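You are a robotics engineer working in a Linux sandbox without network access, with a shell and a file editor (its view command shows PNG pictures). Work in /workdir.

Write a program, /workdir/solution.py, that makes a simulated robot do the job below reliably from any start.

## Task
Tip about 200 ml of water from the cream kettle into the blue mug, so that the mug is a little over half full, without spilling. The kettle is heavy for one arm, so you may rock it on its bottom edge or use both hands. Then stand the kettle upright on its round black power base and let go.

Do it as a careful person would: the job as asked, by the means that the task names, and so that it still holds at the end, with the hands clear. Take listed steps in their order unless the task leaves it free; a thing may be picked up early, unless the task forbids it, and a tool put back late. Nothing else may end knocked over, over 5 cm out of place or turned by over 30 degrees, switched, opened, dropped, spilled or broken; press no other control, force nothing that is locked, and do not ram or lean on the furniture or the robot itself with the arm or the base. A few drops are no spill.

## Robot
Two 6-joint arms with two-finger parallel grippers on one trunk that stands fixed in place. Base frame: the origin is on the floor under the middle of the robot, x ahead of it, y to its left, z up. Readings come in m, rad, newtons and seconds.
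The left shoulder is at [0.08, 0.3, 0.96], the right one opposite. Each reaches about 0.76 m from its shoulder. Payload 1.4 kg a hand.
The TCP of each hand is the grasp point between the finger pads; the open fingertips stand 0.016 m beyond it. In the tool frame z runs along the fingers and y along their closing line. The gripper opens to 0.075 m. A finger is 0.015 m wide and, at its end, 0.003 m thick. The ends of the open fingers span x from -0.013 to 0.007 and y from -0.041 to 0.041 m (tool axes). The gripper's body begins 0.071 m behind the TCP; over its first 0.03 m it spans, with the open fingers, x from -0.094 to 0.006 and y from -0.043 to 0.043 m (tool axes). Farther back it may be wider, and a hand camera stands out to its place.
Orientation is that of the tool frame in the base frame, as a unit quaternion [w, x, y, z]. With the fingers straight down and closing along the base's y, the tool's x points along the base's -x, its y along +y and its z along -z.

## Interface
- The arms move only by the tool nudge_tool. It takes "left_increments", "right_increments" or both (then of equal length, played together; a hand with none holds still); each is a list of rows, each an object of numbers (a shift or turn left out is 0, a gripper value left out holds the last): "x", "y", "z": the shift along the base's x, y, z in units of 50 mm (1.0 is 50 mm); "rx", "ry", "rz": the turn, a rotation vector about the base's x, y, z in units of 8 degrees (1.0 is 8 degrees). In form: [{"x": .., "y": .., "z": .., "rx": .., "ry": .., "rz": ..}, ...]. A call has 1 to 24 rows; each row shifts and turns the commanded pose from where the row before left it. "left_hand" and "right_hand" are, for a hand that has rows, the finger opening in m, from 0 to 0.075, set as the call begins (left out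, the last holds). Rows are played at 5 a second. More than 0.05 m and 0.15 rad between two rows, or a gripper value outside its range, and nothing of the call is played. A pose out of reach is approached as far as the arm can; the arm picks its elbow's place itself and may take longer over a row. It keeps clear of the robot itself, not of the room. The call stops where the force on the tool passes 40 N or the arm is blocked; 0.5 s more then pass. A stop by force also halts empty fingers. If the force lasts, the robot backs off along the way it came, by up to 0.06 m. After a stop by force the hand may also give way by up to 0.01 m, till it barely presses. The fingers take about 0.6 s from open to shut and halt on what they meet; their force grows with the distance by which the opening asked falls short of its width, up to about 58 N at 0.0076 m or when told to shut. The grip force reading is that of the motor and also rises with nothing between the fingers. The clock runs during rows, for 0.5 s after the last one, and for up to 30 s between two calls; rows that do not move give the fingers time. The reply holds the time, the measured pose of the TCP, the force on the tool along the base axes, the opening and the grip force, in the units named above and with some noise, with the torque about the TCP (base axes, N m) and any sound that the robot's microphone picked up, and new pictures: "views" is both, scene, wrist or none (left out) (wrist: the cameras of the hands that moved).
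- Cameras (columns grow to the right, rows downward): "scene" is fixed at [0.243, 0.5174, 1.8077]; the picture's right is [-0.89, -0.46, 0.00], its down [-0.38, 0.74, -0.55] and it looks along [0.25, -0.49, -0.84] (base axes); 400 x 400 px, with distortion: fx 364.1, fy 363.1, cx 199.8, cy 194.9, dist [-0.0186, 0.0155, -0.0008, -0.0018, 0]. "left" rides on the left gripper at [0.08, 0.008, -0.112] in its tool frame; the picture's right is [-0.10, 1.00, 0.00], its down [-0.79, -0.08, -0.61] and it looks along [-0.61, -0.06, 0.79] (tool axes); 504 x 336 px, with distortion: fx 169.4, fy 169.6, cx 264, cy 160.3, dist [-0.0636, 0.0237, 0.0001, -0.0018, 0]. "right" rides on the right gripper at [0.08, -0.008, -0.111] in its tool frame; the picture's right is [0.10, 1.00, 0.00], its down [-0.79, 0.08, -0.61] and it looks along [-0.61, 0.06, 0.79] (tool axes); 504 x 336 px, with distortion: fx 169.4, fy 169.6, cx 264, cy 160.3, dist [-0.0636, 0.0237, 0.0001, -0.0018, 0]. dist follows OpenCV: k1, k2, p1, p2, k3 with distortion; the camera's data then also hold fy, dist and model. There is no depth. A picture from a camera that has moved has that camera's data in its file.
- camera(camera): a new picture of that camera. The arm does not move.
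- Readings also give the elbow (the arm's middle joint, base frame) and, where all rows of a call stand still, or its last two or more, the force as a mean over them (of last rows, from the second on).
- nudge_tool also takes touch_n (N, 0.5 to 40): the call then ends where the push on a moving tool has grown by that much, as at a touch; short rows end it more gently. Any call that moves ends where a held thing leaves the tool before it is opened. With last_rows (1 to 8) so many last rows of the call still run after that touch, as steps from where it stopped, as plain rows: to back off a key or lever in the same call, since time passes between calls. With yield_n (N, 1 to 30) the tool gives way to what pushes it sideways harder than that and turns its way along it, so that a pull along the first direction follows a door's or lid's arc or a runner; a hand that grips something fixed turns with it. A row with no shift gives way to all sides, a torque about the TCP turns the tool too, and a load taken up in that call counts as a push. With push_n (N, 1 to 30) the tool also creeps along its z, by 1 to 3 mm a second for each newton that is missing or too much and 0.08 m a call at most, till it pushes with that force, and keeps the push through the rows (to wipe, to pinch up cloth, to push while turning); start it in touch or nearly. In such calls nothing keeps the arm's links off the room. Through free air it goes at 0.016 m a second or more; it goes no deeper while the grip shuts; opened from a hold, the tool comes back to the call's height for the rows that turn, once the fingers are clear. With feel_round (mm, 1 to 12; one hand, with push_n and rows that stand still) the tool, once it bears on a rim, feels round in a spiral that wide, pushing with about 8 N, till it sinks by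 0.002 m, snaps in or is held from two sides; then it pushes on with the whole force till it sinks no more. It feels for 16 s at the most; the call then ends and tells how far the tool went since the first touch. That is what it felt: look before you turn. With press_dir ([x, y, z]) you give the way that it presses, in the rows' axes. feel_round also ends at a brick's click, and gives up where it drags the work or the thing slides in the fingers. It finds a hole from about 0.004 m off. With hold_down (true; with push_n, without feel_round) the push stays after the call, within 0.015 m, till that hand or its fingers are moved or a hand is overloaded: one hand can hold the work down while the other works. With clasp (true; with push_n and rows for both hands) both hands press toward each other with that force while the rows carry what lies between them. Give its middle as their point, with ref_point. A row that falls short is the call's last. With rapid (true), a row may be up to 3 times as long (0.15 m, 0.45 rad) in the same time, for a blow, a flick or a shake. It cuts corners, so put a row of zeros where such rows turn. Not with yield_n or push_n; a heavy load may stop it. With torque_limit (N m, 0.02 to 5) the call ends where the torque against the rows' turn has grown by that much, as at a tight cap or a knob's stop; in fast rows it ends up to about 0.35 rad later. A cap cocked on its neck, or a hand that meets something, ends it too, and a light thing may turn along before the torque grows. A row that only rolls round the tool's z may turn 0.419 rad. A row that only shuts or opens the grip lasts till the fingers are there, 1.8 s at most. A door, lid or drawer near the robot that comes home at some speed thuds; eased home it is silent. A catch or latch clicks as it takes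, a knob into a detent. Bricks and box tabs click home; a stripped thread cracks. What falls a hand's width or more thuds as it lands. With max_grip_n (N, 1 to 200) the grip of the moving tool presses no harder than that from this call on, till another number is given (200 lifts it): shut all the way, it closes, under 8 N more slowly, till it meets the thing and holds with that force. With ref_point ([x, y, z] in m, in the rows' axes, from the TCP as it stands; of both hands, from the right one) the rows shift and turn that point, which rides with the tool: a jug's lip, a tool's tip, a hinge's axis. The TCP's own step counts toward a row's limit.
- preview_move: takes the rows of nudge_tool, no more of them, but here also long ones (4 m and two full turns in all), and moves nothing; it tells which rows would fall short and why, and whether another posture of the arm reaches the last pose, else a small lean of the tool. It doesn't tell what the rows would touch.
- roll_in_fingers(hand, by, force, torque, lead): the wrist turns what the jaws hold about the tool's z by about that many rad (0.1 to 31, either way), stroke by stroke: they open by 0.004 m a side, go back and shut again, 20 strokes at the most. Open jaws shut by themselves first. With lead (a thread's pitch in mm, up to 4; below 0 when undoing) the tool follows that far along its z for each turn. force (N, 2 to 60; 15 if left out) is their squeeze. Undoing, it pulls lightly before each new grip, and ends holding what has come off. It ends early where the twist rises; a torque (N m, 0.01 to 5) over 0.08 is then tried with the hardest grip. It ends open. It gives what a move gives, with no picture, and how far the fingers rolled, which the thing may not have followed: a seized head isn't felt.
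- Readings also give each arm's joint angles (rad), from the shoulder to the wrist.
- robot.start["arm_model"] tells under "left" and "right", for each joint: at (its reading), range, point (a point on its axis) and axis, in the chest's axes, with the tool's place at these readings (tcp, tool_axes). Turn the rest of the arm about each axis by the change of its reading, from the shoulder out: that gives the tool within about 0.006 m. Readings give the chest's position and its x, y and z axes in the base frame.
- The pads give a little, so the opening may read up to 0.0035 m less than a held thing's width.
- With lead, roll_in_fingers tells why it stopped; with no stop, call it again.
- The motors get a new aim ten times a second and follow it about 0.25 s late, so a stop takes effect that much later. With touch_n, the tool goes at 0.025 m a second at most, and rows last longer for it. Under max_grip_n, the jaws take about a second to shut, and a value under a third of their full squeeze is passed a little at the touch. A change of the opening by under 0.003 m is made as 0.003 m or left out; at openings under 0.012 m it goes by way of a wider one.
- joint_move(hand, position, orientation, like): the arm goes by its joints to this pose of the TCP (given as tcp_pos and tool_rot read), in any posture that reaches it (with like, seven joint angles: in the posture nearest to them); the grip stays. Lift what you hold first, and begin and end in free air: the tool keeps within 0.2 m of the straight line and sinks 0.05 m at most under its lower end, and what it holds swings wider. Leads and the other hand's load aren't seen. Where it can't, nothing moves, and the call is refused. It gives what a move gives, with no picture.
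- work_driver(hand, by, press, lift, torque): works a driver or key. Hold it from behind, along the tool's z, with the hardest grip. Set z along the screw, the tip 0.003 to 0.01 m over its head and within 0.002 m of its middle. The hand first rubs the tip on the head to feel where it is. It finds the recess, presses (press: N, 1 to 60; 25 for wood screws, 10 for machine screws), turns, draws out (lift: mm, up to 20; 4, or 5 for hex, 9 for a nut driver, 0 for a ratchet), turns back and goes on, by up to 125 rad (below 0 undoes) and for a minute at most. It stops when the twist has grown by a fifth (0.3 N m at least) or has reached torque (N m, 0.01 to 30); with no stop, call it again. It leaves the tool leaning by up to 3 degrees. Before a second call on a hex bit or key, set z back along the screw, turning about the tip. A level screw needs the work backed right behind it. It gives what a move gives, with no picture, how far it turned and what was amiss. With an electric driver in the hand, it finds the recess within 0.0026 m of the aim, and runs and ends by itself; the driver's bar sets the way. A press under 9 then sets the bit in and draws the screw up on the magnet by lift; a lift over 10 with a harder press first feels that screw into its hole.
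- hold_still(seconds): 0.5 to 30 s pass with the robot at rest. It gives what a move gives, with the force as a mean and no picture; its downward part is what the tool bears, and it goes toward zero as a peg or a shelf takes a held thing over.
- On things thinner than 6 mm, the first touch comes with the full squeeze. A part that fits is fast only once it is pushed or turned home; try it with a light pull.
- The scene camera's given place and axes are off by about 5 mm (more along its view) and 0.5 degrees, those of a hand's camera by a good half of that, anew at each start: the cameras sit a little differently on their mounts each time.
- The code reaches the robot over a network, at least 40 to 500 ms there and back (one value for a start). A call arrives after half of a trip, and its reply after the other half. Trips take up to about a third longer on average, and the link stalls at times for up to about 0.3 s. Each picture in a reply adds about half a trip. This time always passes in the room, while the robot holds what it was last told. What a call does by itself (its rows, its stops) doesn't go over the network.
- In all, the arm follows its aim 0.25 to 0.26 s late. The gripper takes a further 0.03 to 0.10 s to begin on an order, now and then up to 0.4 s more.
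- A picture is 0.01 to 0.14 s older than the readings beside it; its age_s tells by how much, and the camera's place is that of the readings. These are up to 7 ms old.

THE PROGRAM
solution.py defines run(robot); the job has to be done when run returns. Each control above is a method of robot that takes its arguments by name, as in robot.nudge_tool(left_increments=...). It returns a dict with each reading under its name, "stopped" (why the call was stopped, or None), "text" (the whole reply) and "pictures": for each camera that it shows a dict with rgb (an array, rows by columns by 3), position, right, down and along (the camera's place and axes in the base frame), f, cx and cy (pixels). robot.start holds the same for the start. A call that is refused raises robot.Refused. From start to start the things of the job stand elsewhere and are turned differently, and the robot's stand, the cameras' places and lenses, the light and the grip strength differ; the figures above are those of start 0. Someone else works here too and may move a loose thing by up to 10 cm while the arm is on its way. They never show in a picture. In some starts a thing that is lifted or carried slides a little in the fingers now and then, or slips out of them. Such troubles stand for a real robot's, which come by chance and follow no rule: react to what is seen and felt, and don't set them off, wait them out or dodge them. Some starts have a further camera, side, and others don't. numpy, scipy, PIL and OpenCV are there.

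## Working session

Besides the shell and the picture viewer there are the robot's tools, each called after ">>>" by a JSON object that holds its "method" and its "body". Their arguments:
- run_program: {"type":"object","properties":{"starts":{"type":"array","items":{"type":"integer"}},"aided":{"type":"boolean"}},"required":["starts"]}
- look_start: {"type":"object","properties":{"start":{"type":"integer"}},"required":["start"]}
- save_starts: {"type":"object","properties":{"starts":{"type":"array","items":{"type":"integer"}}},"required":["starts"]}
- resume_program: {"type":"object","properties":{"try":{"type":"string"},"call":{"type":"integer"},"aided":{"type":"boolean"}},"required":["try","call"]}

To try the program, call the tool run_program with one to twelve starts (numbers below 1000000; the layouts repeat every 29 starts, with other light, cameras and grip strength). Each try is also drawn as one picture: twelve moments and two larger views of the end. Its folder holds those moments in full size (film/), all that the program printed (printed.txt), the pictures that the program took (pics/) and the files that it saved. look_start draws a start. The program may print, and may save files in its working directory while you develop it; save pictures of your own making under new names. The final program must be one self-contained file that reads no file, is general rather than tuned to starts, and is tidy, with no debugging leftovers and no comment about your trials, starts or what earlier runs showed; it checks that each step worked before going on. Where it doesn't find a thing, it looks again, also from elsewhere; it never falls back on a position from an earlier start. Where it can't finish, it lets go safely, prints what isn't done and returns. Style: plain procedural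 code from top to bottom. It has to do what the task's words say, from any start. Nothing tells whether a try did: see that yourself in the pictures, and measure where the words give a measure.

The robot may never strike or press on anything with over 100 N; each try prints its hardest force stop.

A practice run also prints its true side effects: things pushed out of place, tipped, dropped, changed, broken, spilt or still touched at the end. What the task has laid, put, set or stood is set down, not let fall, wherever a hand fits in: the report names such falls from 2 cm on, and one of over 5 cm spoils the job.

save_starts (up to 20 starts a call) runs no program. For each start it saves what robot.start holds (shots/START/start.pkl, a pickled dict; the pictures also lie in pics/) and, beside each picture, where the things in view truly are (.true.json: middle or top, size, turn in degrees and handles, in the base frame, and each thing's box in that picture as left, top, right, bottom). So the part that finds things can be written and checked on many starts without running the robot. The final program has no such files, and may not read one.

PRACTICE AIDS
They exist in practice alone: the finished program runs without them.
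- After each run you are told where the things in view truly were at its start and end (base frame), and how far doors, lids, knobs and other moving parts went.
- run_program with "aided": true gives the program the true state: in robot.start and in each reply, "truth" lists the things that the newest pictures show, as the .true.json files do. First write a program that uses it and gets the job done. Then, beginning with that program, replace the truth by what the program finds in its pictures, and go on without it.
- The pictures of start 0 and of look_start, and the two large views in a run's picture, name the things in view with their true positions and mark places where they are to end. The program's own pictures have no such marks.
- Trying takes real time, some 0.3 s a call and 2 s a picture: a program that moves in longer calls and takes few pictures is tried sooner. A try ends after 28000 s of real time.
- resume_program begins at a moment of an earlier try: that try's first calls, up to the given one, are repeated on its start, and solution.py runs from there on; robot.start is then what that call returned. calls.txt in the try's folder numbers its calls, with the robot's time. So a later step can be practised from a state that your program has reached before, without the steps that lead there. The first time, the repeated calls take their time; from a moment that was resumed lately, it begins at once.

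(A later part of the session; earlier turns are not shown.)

>>> {"method": "run_program", "body": {"starts": [0,1,2,6,17,14], "aided": true}}

```text
start 0: the program ran to its end; ended at 286 s after 148 calls; force stops 0; side effects: none; picture: runs/060_start0/film.png
truly, at the start (base frame, m): kettle middle [0.794, 0.139, 0.974], turned -45.0 degrees; mug middle [0.434, -0.067, 0.907], turned -178.0 degrees; kettle base middle [0.772, 0.161, 0.871], turned -45.0 degrees; cleaning sponge middle [0.587, 0.064, 0.875]; ukulele middle [0.779, -0.339, 0.894], turned -137.0 degrees; tap head middle [0.585, 0.585, 1.009], turned to 0.0 degrees (shut 0.0, open 85.0); ukulele a string middle [0.757, -0.342, 0.929], slid to -0.0 (shut 0.0, open 0.003); ukulele e string middle [0.765, -0.334, 0.929], slid to -0.0 (shut 0.0, open 0.003); kettle switch middle [0.743, 0.054, 0.898], turned to 0.0 degrees (shut 0.0, open 14.0); picks drawer middle [0.748, -0.171, 0.66], slid to 0.0 (shut 0.0, open 0.35); kettle lid middle [0.775, 0.159, 1.075], turned to -0.0 degrees (shut 0.0, open 82.0); bench tuner middle [0.82, -0.17, 0.87], turned -45.0 degrees
truly, at the end (base frame, m): kettle middle [0.749, 0.139, 0.974], turned -134.0 degrees; mug middle [0.434, -0.067, 0.907], turned -178.0 degrees; kettle base middle [0.772, 0.161, 0.871], turned -46.0 degrees; tap head middle [0.585, 0.585, 1.009], turned to 0.0 degrees (shut 0.0, open 85.0)
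truly, parts that move: tap head turns from 0 (shut) to 85 (open) degrees: 0 at the start, 0 to 0 on the way, 0 at the end; ukulele a string slides from 0 (shut) to 3 (open) mm: -0 at the start, -0 to -0 on the way, -0 at the end; ukulele e string slides from 0 (shut) to 3 (open) mm: -0 at the start, -0 to -0 on the way, -0 at the end; kettle switch turns from 0 (shut) to 14 (open) degrees: 0 at the start, 0 to 0 on the way, 0 at the end; picks drawer slides from 0 (shut) to 350 (open) mm: 0 at the start, 0 to 0 on the way, 0 at the end; kettle lid turns from 0 (shut) to 82 (open) degrees: -0 at the start, -0 to 0.5 on the way, -0 at the end; metronome rod turns from -30 (shut) to 30 (open) degrees: -0 at the start, -0 to -0 on the way, -0 at the end; metronome run knob turns from 0 (shut) to 90 (open) degrees: 0 at the start, 0 to 0 on the way, 0 at the end
Done: the water stands 60 mm high in the mug, and the kettle is on its base.

start 1: the program ran to its end; ended at 337 s after 200 calls; force stops 0; side effects: none; picture: runs/060_start1/film.png
truly, at the start (base frame, m): kettle middle [0.794, 0.068, 0.974], turned -45.0 degrees; mug middle [0.438, -0.121, 0.907], turned 21.0 degrees; kettle base middle [0.772, 0.091, 0.871], turned -45.0 degrees; ukulele middle [0.779, -0.41, 0.894], turned -137.0 degrees; cleaning sponge middle [0.587, -0.007, 0.875]; plug middle [0.511, 0.61, 0.886], turned -45.0 degrees; tap head middle [0.585, 0.514, 1.009], turned to 0.0 degrees (shut 0.0, open 85.0); ukulele a string middle [0.757, -0.412, 0.929], slid to -0.0 (shut 0.0, open 0.003); ukulele e string middle [0.765, -0.404, 0.929], slid to -0.0 (shut 0.0, open 0.003); ukulele c string middle [0.774, -0.397, 0.929], slid to -0.0 (shut 0.0, open 0.003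); ukulele g string middle [0.782, -0.389, 0.929], slid to -0.0 (shut 0.0, open 0.003); picks drawer middle [0.748, -0.242, 0.66], slid to 0.0 (shut 0.0, open 0.35); bench tuner middle [0.82, -0.24, 0.87], turned -45.0 degrees; kettle switch middle [0.743, -0.017, 0.898], turned to 0.0 degrees (shut 0.0, open 14.0)
truly, at the end (base frame, m): kettle middle [0.75, 0.072, 0.974], turned -135.0 degrees; mug middle [0.438, -0.121, 0.907], turned 21.0 degrees; kettle base middle [0.772, 0.09, 0.871], turned -46.0 degrees; tap head middle [0.585, 0.514, 1.009], turned to 0.0 degrees (shut 0.0, open 85.0); plug middle [0.511, 0.61, 0.886], turned -45.0 degrees
truly, parts that move: tap head turns from 0 (shut) to 85 (open) degrees: 0 at the start, 0 to 0 on the way, 0 at the end; ukulele a string slides from 0 (shut) to 3 (open) mm: -0 at the start, -0 to -0 on the way, -0 at the end; ukulele e string slides from 0 (shut) to 3 (open) mm: -0 at the start, -0 to -0 on the way, -0 at the end; ukulele c string slides from 0 (shut) to 3 (open) mm: -0 at the start, -0 to -0 on the way, -0 at the end; ukulele g string slides from 0 (shut) to 3 (open) mm: -0 at the start, -0 to -0 on the way, -0 at the end; picks drawer slides from 0 (shut) to 350 (open) mm: 0 at the start, 0 to 0 on the way, 0 at the end; kettle switch turns from 0 (shut) to 14 (open) degrees: 0 at the start, 0 to 0 on the way, 0 at the end; room light switch rocker turns from -7 (shut) to 7 (open) degrees: 7 at the start, 7 to 7 on the way, 7 at the end
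The left arm was stopped: stopped in row 22 (left hand): the arm was blocked; the commanded pose is now the measured
The left arm was stopped: stopped in row 6 (left hand): the arm was blocked; the commanded pose is now the measured 
The left arm was stopped: stopped in row 10 (left hand): the arm was blocked; the commanded pose is now the measured
The left arm was stopped: stopped in row 24 (left hand): the arm was blocked; the commanded pose is now the measured
The left arm was stopped: stopped in row 24 (left hand): the arm was blocked; the commanded pose is now the measured
Done: the water stands 64 mm high in the mug, and the kettle is on its base.

start 2: the program ran to its end; ended at 667 s after 331 calls; force stops 2, the hardest at 40 N; side effects: kettle tipped; kettle on the floor; spilled 476 ml or g; kettle was dropped, not set down; something was spilt; picture: runs/060_start2/film.png
truly, at the start (base frame, m): kettle middle [0.794, 0.068, 0.974], turned -45.0 degrees; mug middle [0.451, -0.103, 0.907], turned 45.0 degrees; kettle base middle [0.772, 0.091, 0.871], turned -45.0 degrees; ukulele middle [0.779, -0.41, 0.894], turned -137.0 degrees; cleaning sponge middle [0.587, -0.007, 0.875]; plug middle [0.511, 0.61, 0.886], turned -45.0 degrees; tap head middle [0.585, 0.514, 1.009], turned to 0.0 degrees (shut 0.0, open 85.0); ukulele a string middle [0.757, -0.412, 0.929], slid to -0.0 (shut 0.0, open 0.003); ukulele e string middle [0.765, -0.404, 0.929], slid to -0.0 (shut 0.0, open 0.003); ukulele c string middle [0.774, -0.397, 0.929], slid to -0.0 (shut 0.0, open 0.003); ukulele g string middle [0.782, -0.389, 0.929], slid to -0.0 (shut 0.0, open 0.003); picks drawer middle [0.748, -0.242, 0.66], slid to 0.0 (shut 0.0, open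 0.35); bench tuner middle [0.82, -0.24, 0.87], turned -45.0 degrees; kettle switch middle [0.743, -0.017, 0.898], turned to 0.0 degrees (shut 0.0, open 14.0)
truly, at the end (base frame, m): kettle middle [0.669, 0.171, 0.075], turned 28.0 degrees; mug middle [0.451, -0.103, 0.907], turned 45.0 degrees; kettle base middle [0.775, 0.089, 0.871], turned -44.0 degrees; tap head middle [0.585, 0.514, 1.009], turned to 0.0 degrees (shut 0.0, open 85.0); plug middle [0.511, 0.61, 0.886], turned -45.0 degrees; room light switch rocker middle [0.414, 0.768, 1.243], turned to 7.0 degrees (shut -7.0, open 7.0); ukulele middle [0.779, -0.41, 0.894], turned -137.0 degrees
truly, parts that move: tap head turns from 0 (shut) to 85 (open) degrees: 0 at the start, 0 to 0 on the way, 0 at the end; ukulele a string slides from 0 (shut) to 3 (open) mm: -0 at the start, -0 to -0 on the way, -0 at the end; ukulele e string slides from 0 (shut) to 3 (open) mm: -0 at the start, -0 to -0 on the way, -0 at the end; ukulele c string slides from 0 (shut) to 3 (open) mm: -0 at the start, -0 to -0 on the way, -0 at the end; ukulele g string slides from 0 (shut) to 3 (open) mm: -0 at the start, -0 to -0 on the way, -0 at the end; picks drawer slides from 0 (shut) to 350 (open) mm: 0 at the start, 0 to 0 on the way, 0 at the end; kettle switch turns from 0 (shut) to 14 (open) degrees: 0 at the start, 0 to 0 on the way, -0 at the end; room light switch rocker turns from -7 (shut) to 7 (open) degrees: 7 at the start, 7 to 7 on the way, 7 at the end
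The left arm was stopped: stopped in row 7 (left hand): the arm was blocked; the commanded pose is now the measured 
The left arm was stopped: stopped in row 11 (left hand): the arm was blocked; the commanded pose is now the measured
The left arm was stopped: stopped in row 5 (left hand): the arm was blocked; the commanded pose is now the measured 
The left arm was stopped: stopped in row 11 (left hand): the arm was blocked; the commanded pose is now the measured
The left arm was stopped: stopped in row 7 (left hand): the arm was blocked; the commanded pose is now the measured 
The left arm was stopped: stopped in row 10 (left hand): the arm was blocked; the commanded pose is now the measured
The left arm was stopped: stopped in row 9 (left hand): the arm was blocked; the commanded pose is now the measured 
The left arm was stopped: stopped in row 9 (left hand): the arm was blocked; the commanded pose is now the measured 
The left arm was stopped: stopped in row 24 (left hand): the arm was blocked; the commanded pose is now the measured
The left arm was stopped: stopped in row 14 (left hand): the arm was blocked; the commanded pose is now the measured
The left arm was stopped: stopped in row 24 (left hand): the arm was blocked; the commanded pose is now the measured
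The left arm was stopped: stopped in row 24 (left hand): the arm was blocked; the commanded pose is now the measured
The left arm was stopped: stopped in row 8 (left hand): the arm was blocked; the commanded pose is now the measured 
The left arm was stopped: stopped in row 14 (left hand): the arm was blocked; the commanded pose is now the measured
The left arm was stopped: stopped in row 8 (left hand): the arm was blocked; the commanded pose is now the measured 
The left arm was stopped: stopped in row 14 (left hand): the arm was blocked; the commanded pose is now the measured
The left arm was stopped: stopped in row 8 (left hand): the arm was blocked; the commanded pose is now the measured 
The left arm was stopped: stopped in row 10 (left hand): the held thing left the tool; the commanded pose is now the
The left arm was stopped: stopped in row 8 (left hand): the force on the tool passed its limit at 40 N (the readings
The left arm was stopped: stopped in row 1 (left hand): the force on the tool passed its limit at 40 N (the readings
Not done: the mug hasn't got its 200 ml of water.
Not done: the kettle wasn't seen to stand squarely on its base.

start 6: the program ran to its end; ended at 238 s after 128 calls; force stops 0; side effects: none; picture: runs/060_start6/film.png
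truly, at the start (base frame, m): kettle middle [0.76, 0.087, 0.974], turned -90.0 degrees; mug middle [0.382, 0.188, 0.907], turned 48.0 degrees; kettle base middle [0.76, 0.118, 0.871], turned -90.0 degrees; ukulele a string middle [0.394, -0.227, 0.929], slid to -0.0 (shut 0.0, open 0.003); ukulele e string middle [0.405, -0.227, 0.929], slid to -0.0 (shut 0.0, open 0.003); ukulele c string middle [0.417, -0.228, 0.929], slid to -0.0 (shut 0.0, open 0.003); ukulele a peg middle [0.362, -0.427, 0.898], turned to 0.0 degrees (shut -180.0, open 180.0); ukulele g string middle [0.428, -0.228, 0.929], slid to -0.0 (shut 0.0, open 0.003); ukulele e peg middle [0.36, -0.463, 0.898], turned to 0.0 degrees (shut -180.0, open 180.0); ukulele g peg middle [0.446, -0.43, 0.898], turned to -0.0 degrees (shut -180.0, open 180.0); cleaning sponge middle [0.56, 0.18, 0.875]; ukulele middle [0.41, -0.241, 0.894], turned 178.0 degrees; ukulele c peg middle [0.445, -0.466, 0.898], turned to -0.0 degrees (shut -180.0, open 180.0); foam windscreen middle [0.54, -0.43, 0.889]; bench tuner middle [0.56, -0.15, 0.87], turned -90.0 degrees; hand microphone middle [0.39, -0.629, 0.884], turned 95.0 degrees
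truly, at the end (base frame, m): kettle middle [0.738, 0.101, 0.974], turned -138.0 degrees; mug middle [0.382, 0.188, 0.907], turned 48.0 degrees; kettle base middle [0.76, 0.118, 0.871], turned -90.0 degrees; ukulele e peg middle [0.36, -0.463, 0.898], turned to 0.0 degrees (shut -180.0, open 180.0); ukulele a peg middle [0.362, -0.427, 0.898], turned to 0.0 degrees (shut -180.0, open 180.0); ukulele c peg middle [0.445, -0.466, 0.898], turned to -0.0 degrees (shut -180.0, open 180.0); ukulele g peg middle [0.446, -0.43, 0.898], turned to -0.0 degrees (shut -180.0, open 180.0); hand microphone middle [0.39, -0.629, 0.884], turned 95.0 degrees; ukulele a string middle [0.394, -0.227, 0.929], slid to -0.0 (shut 0.0, open 0.003); ukulele e string middle [0.405, -0.227, 0.929], slid to -0.0 (shut 0.0, open 0.003); ukulele c string middle [0.417, -0.228, 0.929], slid to -0.0 (shut 0.0, open 0.003); ukulele g string middle [0.428, -0.228, 0.929], slid to -0.0 (shut 0.0, open 0.003); hand microphone middle [0.49, -0.619, 0.884], turned 88.0 degrees; foam windscreen middle [0.54, -0.43, 0.889]; ukulele middle [0.41, -0.241, 0.894], turned 178.0 degrees
truly, parts that move: ukulele a string slides from 0 (shut) to 3 (open) mm: -0 at the start, -0 to -0 on the way, -0 at the end; ukulele e string slides from 0 (shut) to 3 (open) mm: -0 at the start, -0 to -0 on the way, -0 at the end; ukulele c string slides from 0 (shut) to 3 (open) mm: -0 at the start, -0 to -0 on the way, -0 at the end; ukulele a peg turns from -180 (shut) to 180 (open) degrees: 0 at the start, 0 to 0 on the way, 0 at the end; ukulele g string slides from 0 (shut) to 3 (open) mm: -0 at the start, -0 to -0 on the way, -0 at the end; ukulele e peg turns from -180 (shut) to 180 (open) degrees: 0 at the start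, 0 to 0 on the way, 0 at the end; ukulele g peg turns from -180 (shut) to 180 (open) degrees: -0 at the start, -0 to -0 on the way, -0 at the end; ukulele c peg turns from -180 (shut) to 180 (open) degrees: -0 at the start, -0 to -0 on the way, -0 at the end
Done: the water stands 62 mm high in the mug, and the kettle is on its base.

start 17: the program ran to its end; ended at 364 s after 217 calls; force stops 0; side effects: none; picture: runs/060_start17/film.png
truly, at the start (base frame, m): kettle middle [0.76, -0.063, 0.974], turned -90.0 degrees; mug middle [0.447, -0.028, 0.907], turned 145.0 degrees; kettle base middle [0.76, -0.032, 0.871], turned -90.0 degrees; ukulele a string middle [0.394, -0.377, 0.929], slid to -0.0 (shut 0.0, open 0.003); ukulele e string middle [0.405, -0.377, 0.929], slid to -0.0 (shut 0.0, open 0.003); ukulele a peg middle [0.362, -0.577, 0.898], turned to 0.0 degrees (shut -180.0, open 180.0); ukulele c string middle [0.417, -0.378, 0.929], slid to -0.0 (shut 0.0, open 0.003); ukulele g string middle [0.428, -0.378, 0.929], slid to -0.0 (shut 0.0, open 0.003); ukulele e peg middle [0.36, -0.613, 0.898], turned to 0.0 degrees (shut -180.0, open 180.0); ukulele g peg middle [0.446, -0.58, 0.898], turned to -0.0 degrees (shut -180.0, open 180.0); ukulele c peg middle [0.445, -0.616, 0.898], turned to -0.0 degrees (shut -180.0, open 180.0); ukulele middle [0.41, -0.391, 0.894], turned 178.0 degrees; foam windscreen middle [0.54, -0.58, 0.889]; hand microphone middle [0.39, -0.779, 0.884], turned 95.0 degrees; bench tuner power key middle [0.564, -0.346, 0.882], slid to -0.0 (shut 0.0, open 0.002); bench tuner middle [0.56, -0.3, 0.87], turned -90.0 degrees
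truly, at the end (base frame, m): kettle middle [0.734, -0.055, 0.974], turned -146.0 degrees; mug middle [0.447, -0.028, 0.907], turned 145.0 degrees; kettle base middle [0.762, -0.033, 0.871], turned -91.0 degrees; ukulele a string middle [0.394, -0.377, 0.929], slid to -0.0 (shut 0.0, open 0.003); ukulele e string middle [0.405, -0.377, 0.929], slid to -0.0 (shut 0.0, open 0.003); ukulele c string middle [0.417, -0.378, 0.929], slid to -0.0 (shut 0.0, open 0.003); ukulele g string middle [0.428, -0.378, 0.929], slid to -0.0 (shut 0.0, open 0.003); ukulele a peg middle [0.362, -0.577, 0.898], turned to 0.0 degrees (shut -180.0, open 180.0); ukulele e peg middle [0.36, -0.613, 0.898], turned to 0.0 degrees (shut -180.0, open 180.0); ukulele g peg middle [0.446, -0.58, 0.898], turned to -0.0 degrees (shut -180.0, open 180.0); ukulele c peg middle [0.445, -0.616, 0.898], turned to -0.0 degrees (shut -180.0, open 180.0); ukulele middle [0.41, -0.391, 0.894], turned 178.0 degrees; foam windscreen middle [0.54, -0.58, 0.889]; bench tuner power key middle [0.564, -0.346, 0.882], slid to -0.0 (shut 0.0, open 0.002); hand microphone middle [0.39, -0.779, 0.884], turned 95.0 degrees; bench tuner middle [0.56, -0.3, 0.87], turned -90.0 degrees
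truly, parts that move: ukulele a string slides from 0 (shut) to 3 (open) mm: -0 at the start, -0 to -0 on the way, -0 at the end; ukulele e string slides from 0 (shut) to 3 (open) mm: -0 at the start, -0 to -0 on the way, -0 at the end; ukulele a peg turns from -180 (shut) to 180 (open) degrees: 0 at the start, 0 to 0 on the way, 0 at the end; ukulele c string slides from 0 (shut) to 3 (open) mm: -0 at the start, -0 to -0 on the way, -0 at the end; ukulele g string slides from 0 (shut) to 3 (open) mm: -0 at the start, -0 to -0 on the way, -0 at the end; ukulele e peg turns from -180 (shut) to 180 (open) degrees: 0 at the start, 0 to 0 on the way, 0 at the end; ukulele g peg turns from -180 (shut) to 180 (open) degrees: -0 at the start, -0 to -0 on the way, -0 at the end; ukulele c peg turns from -180 (shut) to 180 (open) degrees: -0 at the start, -0 to -0 on the way, -0 at the end
The left arm was stopped: stopped in row 8 (left hand): the arm was blocked; the commanded pose is now the measured 
The left arm was stopped: stopped in row 14 (left hand): the arm was blocked; the commanded pose is now the measured
Done: the water stands 63 mm high in the mug, and the kettle is on its base.

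start 14: the program ran to its end; ended at 281 s after 176 calls; force stops 1, the hardest at 40 N; side effects: none; picture: runs/060_start14/film.png
truly, at the start (base frame, m): kettle middle [0.76, 0.037, 0.974], turned -90.0 degrees; mug middle [0.411, 0.117, 0.907], turned -51.0 degrees; kettle base middle [0.76, 0.068, 0.871], turned -90.0 degrees; ukulele g string middle [0.428, -0.278, 0.929], slid to -0.0 (shut 0.0, open 0.003); bench tuner power key middle [0.564, -0.246, 0.882], slid to -0.0 (shut 0.0, open 0.002); ukulele c string middle [0.417, -0.278, 0.929], slid to -0.0 (shut 0.0, open 0.003); ukulele e string middle [0.405, -0.277, 0.929], slid to -0.0 (shut 0.0, open 0.003); ukulele a string middle [0.394, -0.277, 0.929], slid to -0.0 (shut 0.0, open 0.003); bench tuner middle [0.56, -0.2, 0.87], turned -90.0 degrees; metronome tempo knob middle [0.622, -0.21, 0.896], turned to 135.0 degrees (shut 0.0, open 270.0); ukulele middle [0.41, -0.291, 0.894], turned 178.0 degrees; parts scale tare key middle [0.64, -0.405, 0.884], slid to -0.0 (shut 0.0, open 0.002); foam windscreen middle [0.54, -0.48, 0.889]; metronome run knob middle [0.622, -0.15, 0.896], turned to 0.0 degrees (shut 0.0, open 90.0); ukulele g peg middle [0.446, -0.48, 0.898], turned to -0.0 degrees (shut -180.0, open 180.0); metronome rod middle [0.641, -0.18, 0.99], turned to -0.0 degrees (shut -30.0, open 30.0)
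truly, at the end (base frame, m): kettle middle [0.735, 0.049, 0.974], turned -141.0 degrees; mug middle [0.411, 0.117, 0.907], turned -51.0 degrees; kettle base middle [0.76, 0.068, 0.871], turned -90.0 degrees; ukulele a peg middle [0.362, -0.477, 0.898], turned to 0.0 degrees (shut -180.0, open 180.0); ukulele e peg middle [0.36, -0.513, 0.898], turned to 0.0 degrees (shut -180.0, open 180.0); ukulele g peg middle [0.446, -0.48, 0.898], turned to -0.0 degrees (shut -180.0, open 180.0); ukulele a string middle [0.394, -0.277, 0.929], slid to -0.0 (shut 0.0, open 0.003); ukulele c peg middle [0.445, -0.516, 0.898], turned to -0.0 degrees (shut -180.0, open 180.0); ukulele e string middle [0.405, -0.277, 0.929], slid to -0.0 (shut 0.0, open 0.003); ukulele c string middle [0.417, -0.278, 0.929], slid to -0.0 (shut 0.0, open 0.003); ukulele g string middle [0.428, -0.278, 0.929], slid to -0.0 (shut 0.0, open 0.003); hand microphone middle [0.39, -0.679, 0.884], turned 95.0 degrees; foam windscreen middle [0.54, -0.48, 0.889]; hand microphone middle [0.49, -0.669, 0.884], turned 88.0 degrees; ukulele middle [0.41, -0.291, 0.894], turned 178.0 degrees; bench tuner power key middle [0.564, -0.246, 0.882], slid to -0.0 (shut 0.0, open 0.002)
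truly, parts that move: ukulele g string slides from 0 (shut) to 3 (open) mm: -0 at the start, -0 to -0 on the way, -0 at the end; bench tuner power key slides from 0 (shut) to 2 (open) mm: -0 at the start, -0 to -0 on the way, -0 at the end; ukulele c string slides from 0 (shut) to 3 (open) mm: -0 at the start, -0 to -0 on the way, -0 at the end; ukulele e string slides from 0 (shut) to 3 (open) mm: -0 at the start, -0 to -0 on the way, -0 at the end; ukulele a string slides from 0 (shut) to 3 (open) mm: -0 at the start, -0 to -0 on the way, -0 at the end; metronome tempo knob turns from 0 (shut) to 270 (open) degrees: 135 at the start, 135 to 135 on the way, 135 at the end; parts scale tare key slides from 0 (shut) to 2 (open) mm: -0 at the start, -0 to -0 on the way, -0 at the end; metronome run knob turns from 0 (shut) to 90 (open) degrees: 0 at the start, 0 to 0 on the way, 0 at the end
The right arm was stopped: stopped in row 2 (right hand): the force on the tool passed its limit at 40 N (the reading
Done: the water stands 66 mm high in the mug, and the kettle is on its base.
```

```bash
cd /workdir; grep -v "fit.*standing_\|fit.*tipped" runs/060_start2/log.txt | cut -c1-190 | head -70
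```

```text
  fit0 fingers le[0.0 0.0 0.0 0.0 0.0 0.0]q0.91/1.00 d[]
  fit1 fingers ri[0.0 0.0 0.0 0.0 0.0 0.0]q0.79/1.00 d[]
knob spare 20 turn -41 #19 t38 e[1 4 4] r[-0 -1 1] w21.9 lag10 F[-8 3 0] K[0.773 0.090] y-45 t0 B[0.772 0.090] y-45
turned #20 t42 e[1 0 4] r[-0 -1 1] w21.9 lag12 F[-9 0 0] K[0.772 0.085] y-86 t0 B[0.772 0.090] y-45
knob spare 19 turn -32 #37 t79 e[2 4 4] r[-0 -1 1] w22.1 lag10 F[-6 2 0] K[0.774 0.086] y-86 t0 B[0.772 0.090] y-45
turned #38 t83 e[1 2 4] r[-0 -1 1] w22.1 lag13 F[-11 2 -0] K[0.772 0.085] y-118 t0 B[0.772 0.090] y-45
knob spare 17 turn -21 #55 t120 e[1 3 2] r[0 -0 0] w22.4 lag8 F[-7 2 -0] K[0.773 0.087] y-118 t0 B[0.772 0.090] y-45
turned #56 t123 e[1 2 2] r[-0 -1 0] w22.4 lag11 F[-10 2 -0] K[0.772 0.086] y-139 t0 B[0.772 0.090] y-45
handle #86 t188 e[0 2 1] r[-0 -0 0] w22.7 lag7 F[-6 2 1] K[0.772 0.086] y-139 t0 B[0.772 0.090] y-45
  fit13 kettle_in le[0.8 2.1 -1.8 5.1 0.4 -1.1]q0.66/0.36 d[-0 0 -2 -5 -9 27]
walked #90 t197 e[11 10 -7] r[1 -2 3] w25.1 lag67 F[7 -2 -11] K[0.706 0.077] y-160 t15 B[0.774 0.090] y-45
    true [19.4 15.0 2.1] true-held [8 -12 3][-1.9 -4.4 1.9] toe [18 1 -1] toe on base [-18 14 -2]
lifted #92 t202 e[-2 1 7] r[0 -3 1] w25.4 lag80 F[4 -2 -10] K[0.475 0.122] y-172 t35 B[0.773 0.090] y-45
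    true [4.8 35.2 4.5] true-held [-1 -15 -23][-5.4 2.9 4.7] toe [-12 8 -17] toe on base [-291 67 215]
  fit14 kettle_in le[0.8 2.1 -1.8 5.1 0.4 -1.1]q0.69/0.37 d[-2 -1 -1 181 14 -55]
pour #104 t0.0 seen43.2 lip[-15 1 303] lev-1.0:0.00 w22.7 true[-24 -2 283]
  fit17 kettle_in le[0.8 2.1 -1.8 5.0 0.4 -1.1]q0.70/0.37 d[-1 3 -1 106 25 7]
pour #121 t0.0 seen57.3 lip[-33 2 187] lev-1.0:0.07 w22.7 true[-38 3 175]
  fit20 kettle_in le[0.8 2.2 -1.8 5.0 0.4 -1.1]q0.76/0.40 d[1 7 -1 153 5 -90]
  fit21 bare_base scq0.81/1.00 d[-0 -0]
  fit22 bare_base scq0.62/1.00 d[0 0]
landed #137 t305 e[0 0 0] r[0 0 0] w23.0 lag0 F[-1 0 -0] K[0.733 0.067] y-168 t26 B[0.773 0.090] y-45
    true [9.3 25.4 5.9] true-held [14 -36 -12][-8.6 3.1 5.3] toe [-1 -11 -6] toe on base [-16 -4 -3]
  fit23 resting_k siq0.60/0.96 scq0.79/0.64 d[6 -6 -16 1 1 1 -2]
down (array([ 0.006, -0.   ]), np.float64(0.001388987623938571)) #142 t314 e[-1 5 1] r[-1 -1 1] w23.0 lag17 F[-4 1 1] K[0.781 0.086] y-140 t1 B[0.775 0.088] y-43
    true [40.5 0.6 -0.3] true-held [19 -15 -0][-2.2 0.5 1.5] toe [15 -13 -0] toe on base [82 -5 -0]
  fit24 resting_k siq0.59/0.96 scq0.78/0.64 d[12 -8 4 6 -7 0 -0]
down (array([0.005, 0.003]), np.float64(0.009109348702600347)) #148 t326 e[6 5 -2] r[0 1 1] w23.0 lag21 F[3 -1 1] K[0.780 0.091] y-139 t0 B[0.775 0.088] y-43
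    true [41.5 -0.1 0.1] true-held [17 -11 3][-1.4 -0.5 -0.8] toe [20 -12 3] toe on base [86 -0 0]
  fit25 resting_k siq0.57/0.96 scq0.80/0.64 d[13 -8 4 4 -7 -0 0]
down (array([0.002, 0.004]), np.float64(0.008368594610678577)) #154 t337 e[9 10 -2] r[0 1 2] w23.0 lag26 F[4 -0 2] K[0.777 0.093] y-139 t0 B[0.775 0.089] y-43
    true [41.7 -0.1 -0.0] true-held [18 -11 4][-2.0 -0.7 -1.0] toe [22 -12 4] toe on base [84 2 0]
  fit26 resting_k siq0.60/1.00 scq0.74/1.00 d[0 0 -8 1 -8 -0 0]
handle #191 t416 e[0 1 -3] r[-0 0 0] w23.0 lag5 F[-5 2 1] K[0.776 0.092] y-139 t0 B[0.775 0.089] y-43
  fit32 kettle_in le[0.5 3.1 -3.7 6.3 1.0 -1.1]q0.69/0.34 d[-0 -0 -3 3 -5 8]
walked #195 t426 e[10 11 5] r[-1 -1 2] w25.7 lag55 F[2 0 -8] K[0.701 0.070] y-163 t17 B[0.775 0.089] y-43
    true [15.8 16.4 5.4] true-held [3 -26 -5][-5.1 -4.6 6.7] toe [10 5 -9] toe on base [-29 13 -1]
lifted #197 t431 e[3 5 14] r[-1 -3 1] w23.0 lag76 F[3 -2 -12] K[0.479 0.107] y-178 t35 B[0.775 0.089] y-44
    true [-1.0 34.8 4.2] true-held [-4 -44 -32][-11.4 2.3 5.5] toe [-13 -8 -27] toe on base [-291 22 212]
  fit33 kettle_in le[0.5 3.1 -3.7 6.3 1.0 -1.1]q0.43/0.39 d[-2 -11 -4 166 23 -62]
pour #207 t50.0 seen130.4 lip[-191 -13 195] lev-1.0:0.07 w23.0 true[-204 -33 198]
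pour #212 t55.0 seen38.1 lip[48 21 368] lev-1.0:0.03 w22.7 true[63 36 349]
pour #216 t55.0 seen-34.4 lip[-61 -18 376] lev-1.0:0.03 w23.5 true[-43 -32 351]
pour #221 t0.0 seen26.8 lip[-110 -11 418] lev-1.0:0.03 w22.7 true[-51 -52 520]
  fit42 kettle_in le[0.5 3.1 -3.7 6.3 1.0 -1.1]q0.31/0.25 d[-0 -1 8 432 -75 -678]
pour #231 t50.0 seen37.7 lip[-38 2 486] lev-1.0:0.04 w22.7 true[-85 -58 484]
pour #235 t50.0 seen36.5 lip[-46 1 494] lev-1.0:0.03 w22.4 true[-65 -59 461]
pour #239 t55.0 seen53.6 lip[-60 -8 254] lev-1.0:0.03 w22.4 true[-62 -16 259]
pour #243 t55.0 seen80.6 lip[-154 -43 190] lev-1.0:0.04 w22.7 true[-147 -25 216]
pour #247 t55.0 seen83.8 lip[-165 -29 204] lev-1.0:0.03 w22.7 true[-164 -30 201]
pour #251 t55.0 seen72.6 lip[-120 -26 190] lev-1.0:0.02 w22.7 true[-126 -26 186]
pour #255 t55.0 seen65.0 lip[-98 -13 183] lev-1.0:0.04 w22.7 true[-99 -12 177]
pour #259 t55.0 seen61.3 lip[-74 10 174] lev-1.0:0.02 w22.7 true[-50 15 190]
pour #263 t55.0 seen56.5 lip[-38 -3 197] lev-1.0:0.03 w22.7 true[-60 -8 178]
pour #267 t55.0 seen54.0 lip[-41 22 191] lev-1.0:0.03 w22.7 true[-41 22 177]
pour #271 t55.0 seen54.3 lip[-39 -29 205] lev-1.0:0.03 w22.7 true[-49 -25 187]
pour #275 t55.0 seen59.7 lip[-57 -0 174] lev-1.0:0.02 w22.7 true[-42 -4 195]
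pour #279 t0.0 seen52.6 lip[-43 0 227] lev-1.0:0.04 w0.0 true[-39 252 -905]
  fit84 kettle_in le[0.4 3.1 -3.7 6.3 1.0 -1.1]q0.40/0.39 d[-0 1 -1 48 44 -23]
  fit85 bare_base scq0.79/1.00 d[0 0]
  fit86 bare_base scq0.78/1.00 d[-0 -0]
landed #286 t561 e[-0 0 0] r[0 1 0] w0.0 lag0 F[1 -1 2] K[0.641 0.156] y28 t110 B[0.775 0.089] y-44
    true [-152.0 110.0 0.0] true-held [180 206 -1162][-125.4 56.5 0.3] toe [484 224 -979] toe on base [-75 -122 -872]
  fit87 resting_k siq0.23/1.00 scq0.31/0.91 d[-7 2 238 71 145 -1 0]
  fit88 resting_k scq0.31/0.93 d[7 -2 269 74 55 -1 -0]
  fit89 resting_k scq0.31/0.91 siq0.23/1.00 d[-8 1 257 79 133 -2 0]
  fit90 resting_k siq0.24/1.00 d[6 7 62 34 146 -2 1]
```

```bash
cd /workdir && for s in 1 17; do echo == $s; grep -v "fit.*standing_\|fit.*tipped\|^pour" runs/060_start$s/log.txt | cut -c1-170; done; for s in 0 1 6 14 17; do grep "^pour" runs/060_start$s/log.txt | sed 's/.* t\([0-9.]*\) seen.*lev\([-0-9.]*\):\([0-9.]*\).*/\1=\2:\3/' | tr '\n' ' '; echo; done
```

```text
== 1
  fit0 fingers le[0.0 0.0 0.0 0.0 0.0 0.0]q0.93/1.00 d[]
  fit1 fingers ri[0.0 0.0 0.0 0.0 0.0 0.0]q0.83/1.00 d[]
knob spare 19 turn -41 #19 t37 e[1 5 4] r[-0 -1 1] w21.5 lag11 F[-10 4 1] K[0.773 0.090] y-45 t0 B[0.772 0.090] y-45
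turned #20 t41 e[0 -1 4] r[-1 -1 1] w21.5 lag12 F[-16 1 0] K[0.769 0.085] y-85 t0 B[0.772 0.090] y-45
knob spare 18 turn -38 #37 t78 e[1 4 3] r[-0 -1 1] w21.8 lag9 F[-8 3 0] K[0.771 0.086] y-86 t0 B[0.772 0.090] y-45
turned #38 t82 e[2 3 4] r[-1 -1 1] w21.8 lag14 F[-16 2 -1] K[0.768 0.087] y-122 t0 B[0.772 0.090] y-45
knob spare 21 turn -17 #55 t120 e[2 3 3] r[-0 -1 0] w21.8 lag9 F[-9 4 0] K[0.769 0.088] y-123 t0 B[0.772 0.090] y-45
turned #56 t122 e[2 0 3] r[-0 -1 1] w21.8 lag11 F[-9 1 -0] K[0.769 0.087] y-139 t0 B[0.772 0.090] y-46
handle #86 t186 e[3 1 -1] r[-0 0 0] w22.6 lag5 F[-5 2 1] K[0.769 0.086] y-139 t0 B[0.772 0.090] y-46
  fit13 kettle_in le[1.3 3.2 -3.6 7.4 -1.5 0.9]q0.74/0.34 d[-0 1 -3 3 -2 8]
walked #90 t197 e[0 0 0] r[0 0 0] w25.2 lag0 F[-1 0 -1] K[0.714 0.070] y-162 t14 B[0.772 0.090] y-46
    true [16.9 13.7 4.5] true-held [15 -28 4][-5.4 -5.0 4.4] toe [25 -4 0] toe on base [-8 7 -1]
lifted #92 t203 e[-1 -1 12] r[-0 -3 -0] w22.9 lag81 F[2 -2 -16] K[0.478 0.087] y173 t37 B[0.772 0.090] y-46
    true [-9.7 36.6 4.0] true-held [-1 -67 -35][-18.1 4.1 4.6] toe [-11 -20 -27] toe on base [-289 -44 209]
  fit14 kettle_in le[1.3 3.2 -3.6 7.4 -1.5 0.9]q0.47/0.38 d[-2 1 -5 -129 22 -103]
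  fit60 kettle_in le[1.4 3.3 -3.6 7.4 -1.5 0.9]q0.65/0.45 d[-6 -1 -6 305 40 -93]
  fit61 bare_base scq0.76/1.00 d[-0 -0]
  fit62 bare_base scq0.76/1.00 d[0 0]
landed #187 t309 e[0 0 0] r[0 0 0] w22.6 lag0 F[-2 1 -1] K[0.730 0.072] y-161 t23 B[0.772 0.090] y-46
    true [17.2 22.3 4.6] true-held [8 -6 0][0.3 0.3 4.0] toe [4 5 1] toe on base [-11 5 -2]
  fit63 resting_k siq0.45/0.98 scq0.74/0.73 d[1 2 66 3 10 6 2]
  fit64 resting_k scq0.80/0.71 d[1 -0 67 1 -4 0 1]
down (array([0.002, 0.004]), np.float64(0.003813818618572305)) #192 t318 e[3 5 -5] r[-0 0 1] w22.6 lag9 F[0 -0 2] K[0.772 0.094] y-135 t0 B[0.772 0.090] y-46
    true [45.1 0.1 -0.1] true-held [5 4 6][3.4 -0.3 -0.1] toe [6 4 6] toe on base [83 3 -0]
  fit65 resting_k siq0.51/1.00 scq0.66/1.00 d[4 1 -3 -7 -15 6 2]
== 17
  fit0 fingers le[0.0 0.0 0.0 0.0 0.0 0.0]q0.93/1.00 d[]
  fit1 fingers ri[0.0 0.0 0.0 0.0 0.0 0.0]q0.87/1.00 d[]
knob spare 6 turn -16 #17 t33 e[-1 3 4] r[0 -1 0] w22.9 lag10 F[1 -1 2] K[0.760 -0.033] y-90 t0 B[0.760 -0.032] y-90
turned #18 t35 e[1 -2 4] r[0 -1 -0] w22.8 lag10 F[-5 -3 0] K[0.764 -0.036] y-103 t0 B[0.760 -0.033] y-91
knob spare 3 turn -16 #35 t73 e[0 3 5] r[0 -1 0] w22.7 lag10 F[-6 -2 0] K[0.764 -0.036] y-103 t0 B[0.760 -0.033] y-91
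turned #36 t76 e[0 0 5] r[0 -1 -0] w22.8 lag13 F[5 2 1] K[0.764 -0.036] y-119 t0 B[0.760 -0.033] y-91
knob spare 0 turn -16 #53 t115 e[-1 4 5] r[1 -1 0] w22.7 lag12 F[-1 -1 1] K[0.765 -0.036] y-120 t0 B[0.760 -0.033] y-91
turned #54 t117 e[1 1 7] r[1 -2 -0] w22.7 lag15 F[4 1 0] K[0.765 -0.037] y-137 t0 B[0.760 -0.033] y-91 lid1.0
knob spare -1 turn -11 #71 t156 e[-1 2 4] r[0 -1 0] w22.8 lag10 F[-3 -1 1] K[0.765 -0.035] y-136 t0 B[0.760 -0.033] y-91
turned #72 t158 e[-0 2 4] r[0 -1 -0] w22.8 lag13 F[-4 -2 -1] K[0.765 -0.035] y-147 t0 B[0.760 -0.033] y-92
handle #102 t222 e[1 -1 1] r[-1 0 0] w23.1 lag7 F[-6 3 0] K[0.765 -0.035] y-147 t0 B[0.760 -0.033] y-92
  fit15 kettle_in le[0.8 1.4 -0.2 2.3 1.2 0.4]q0.66/0.34 d[-0 -2 0 72 5 53]
walked #106 t233 e[16 12 -0] r[-1 -2 4] w22.2 lag71 F[8 -3 -8] K[0.697 -0.025] y-166 t21 B[0.761 -0.033] y-91
    true [14.2 21.2 -0.1] true-held [0 -1 -9][0.3 1.3 1.4] toe [-5 2 -8] toe on base [-24 23 -3]
lifted #108 t238 e[6 4 6] r[-1 -0 2] w22.3 lag74 F[-2 0 -16] K[0.440 0.070] y-179 t38 B[0.761 -0.033] y-91
    true [-0.7 37.4 3.2] true-held [-7 -5 -16][-3.6 2.8 4.1] toe [-14 13 -11] toe on base [-324 106 257]
  fit16 kettle_in le[0.8 1.4 -0.2 2.3 1.2 0.4]q0.85/0.34 d[-1 6 0 65 15 27]
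  fit50 kettle_in le[0.8 1.4 -0.1 2.3 1.2 0.4]q0.79/0.34 d[1 1 0 46 -21 -19]
  fit51 bare_base scq0.69/1.00 d[-1 0]
  fit52 bare_base scq0.68/1.00 d[-0 -0]
landed #186 t308 e[9 4 5] r[-1 -1 2] w22.0 lag49 F[16 -6 -4] K[0.740 -0.040] y-171 t24 B[0.761 -0.033] y-91
    true [8.5 24.0 -0.0] true-held [3 -23 -13][-4.0 2.8 1.3] toe [-8 -15 -10] toe on base [9 -4 -3]
  fit53 resting_k siq0.70/0.89 scq0.74/0.76 d[-1 0 -1 -3 10 -1 1]
down (array([ 0.004, -0.004]), np.float64(0.010152457762503519)) #191 t316 e[0 -1 2] r[-1 -1 0] w22.0 lag4 F[4 -3 -2] K[0.766 -0.038] y-147 t0 B[0.762 -0.033] y-91
    true [33.1 0.2 0.2] true-held [3 -11 -4][-0.2 0.8 1.6] toe [-2 -8 -4] toe on base [81 -6 -0]
  fit54 resting_k siq0.72/0.89 scq0.72/0.81 d[1 0 2 -10 5 -0 1]
down (array([0.001, 0.005]), np.float64(0.011081030393066321)) #197 t326 e[0 2 1] r[-1 -2 1] w21.9 lag5 F[8 -4 -2] K[0.763 -0.029] y-147 t0 B[0.762 -0.033] y-91
    true [33.0 -0.1 -0.1] true-held [5 -12 -4][-0.9 0.9 1.6] toe [-0 -9 -4] toe on base [83 3 0]
  fit55 resting_k siq0.71/0.89 scq0.72/0.80 d[1 3 20 -4 10 -0 -0]
down (array([0.002, 0.005]), np.float64(0.01067554431888393)) #203 t336 e[5 4 1] r[-0 -1 1] w21.9 lag9 F[11 -5 -2] K[0.765 -0.028] y-146 t0 B[0.762 -0.033] y-91
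    true [34.5 -0.1 -0.0] true-held [5 -7 -3][-0.1 0.8 1.1] toe [1 -6 -3] toe on base [85 2 0]
  fit56 resting_k siq0.72/0.89 scq0.73/0.82 d[-0 4 11 -6 10 0 0]
down (array([-0.002, -0.003]), np.float64(0.011532218418395988)) #209 t346 e[3 4 1] r[-1 -2 1] w21.9 lag8 F[10 -4 -2] K[0.760 -0.037] y-146 t0 B[0.762 -0.033] y-91
    true [33.8 -0.0 -0.0] true-held [5 -9 -4][-0.2 1.0 2.1] toe [-1 -5 -4] toe on base [77 -3 0]
  fit57 resting_k siq0.72/1.00 scq0.76/1.00 d[0 -0 2 -7 9 0 0]
50.0=-1.0:0.00 55.0=-1.0:0.06 60.0=-1.0:0.04 62.0=-1.0:0.04 64.0=-1.0:0.05 66.0=-1.0:0.06 68.0=-1.0:0.08 70.0=-1.0:0.06 72.0=12.5:0.31 73.3=17.5:0.23 74.6=24.5:0.19 75.9=31.5:0.11 77.2=41.5:0.15 78.5=51.5:0.19 79.0=57.0:0.15 0.0=59.5:0.28 
50.0=-1.0:0.00 55.0=-1.0:0.03 55.0=-1.0:0.03 60.0=-1.0:0.02 62.0=-1.0:0.03 64.0=-1.0:0.03 66.0=-1.0:0.03 68.0=-1.0:0.03 70.0=-1.0:0.04 72.0=-1.0:0.04 72.0=12.5:0.09 73.3=-1.0:0.06 74.6=16.5:0.14 75.9=20.5:0.18 77.2=30.5:0.16 78.5=39.0:0.19 79.8=48.5:0.24 80.6=56.5:0.24 81.1=63.5:0.23 0.0=64.0:0.27 
50.0=-1.0:0.00 55.0=-1.0:0.04 60.0=-1.0:0.05 62.0=-1.0:0.04 64.0=-1.0:0.03 66.0=-1.0:0.04 68.0=-1.0:0.04 70.0=-1.0:0.05 72.0=-1.0:0.04 74.0=12.5:0.61 75.3=24.0:0.37 76.6=34.5:0.44 77.9=44.5:0.38 79.1=53.5:0.33 79.6=61.0:0.32 0.0=62.0:0.13 
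50.0=-1.0:0.00 55.0=-1.0:0.05 60.0=-1.0:0.04 62.0=-1.0:0.03 64.0=-1.0:0.03 66.0=-1.0:0.04 68.0=-1.0:0.02 70.0=-1.0:0.05 72.0=-1.0:0.04 74.0=-1.0:0.05 76.0=15.5:0.23 77.3=26.0:0.44 78.6=37.0:0.37 79.9=49.0:0.30 80.6=56.0:0.27 81.1=64.0:0.24 0.0=66.0:0.15 
50.0=-1.0:0.00 55.0=-1.0:0.03 60.0=-1.0:0.03 62.0=-1.0:0.03 64.0=-1.0:0.05 66.0=-1.0:0.03 68.0=-1.0:0.06 70.0=-1.0:0.04 72.0=12.5:0.12 73.3=12.5:0.61 74.6=21.0:0.34 75.9=29.5:0.23 77.2=35.5:0.29 78.5=44.5:0.25 79.7=53.5:0.23 80.2=60.5:0.22 0.0=62.5:0.22 
```

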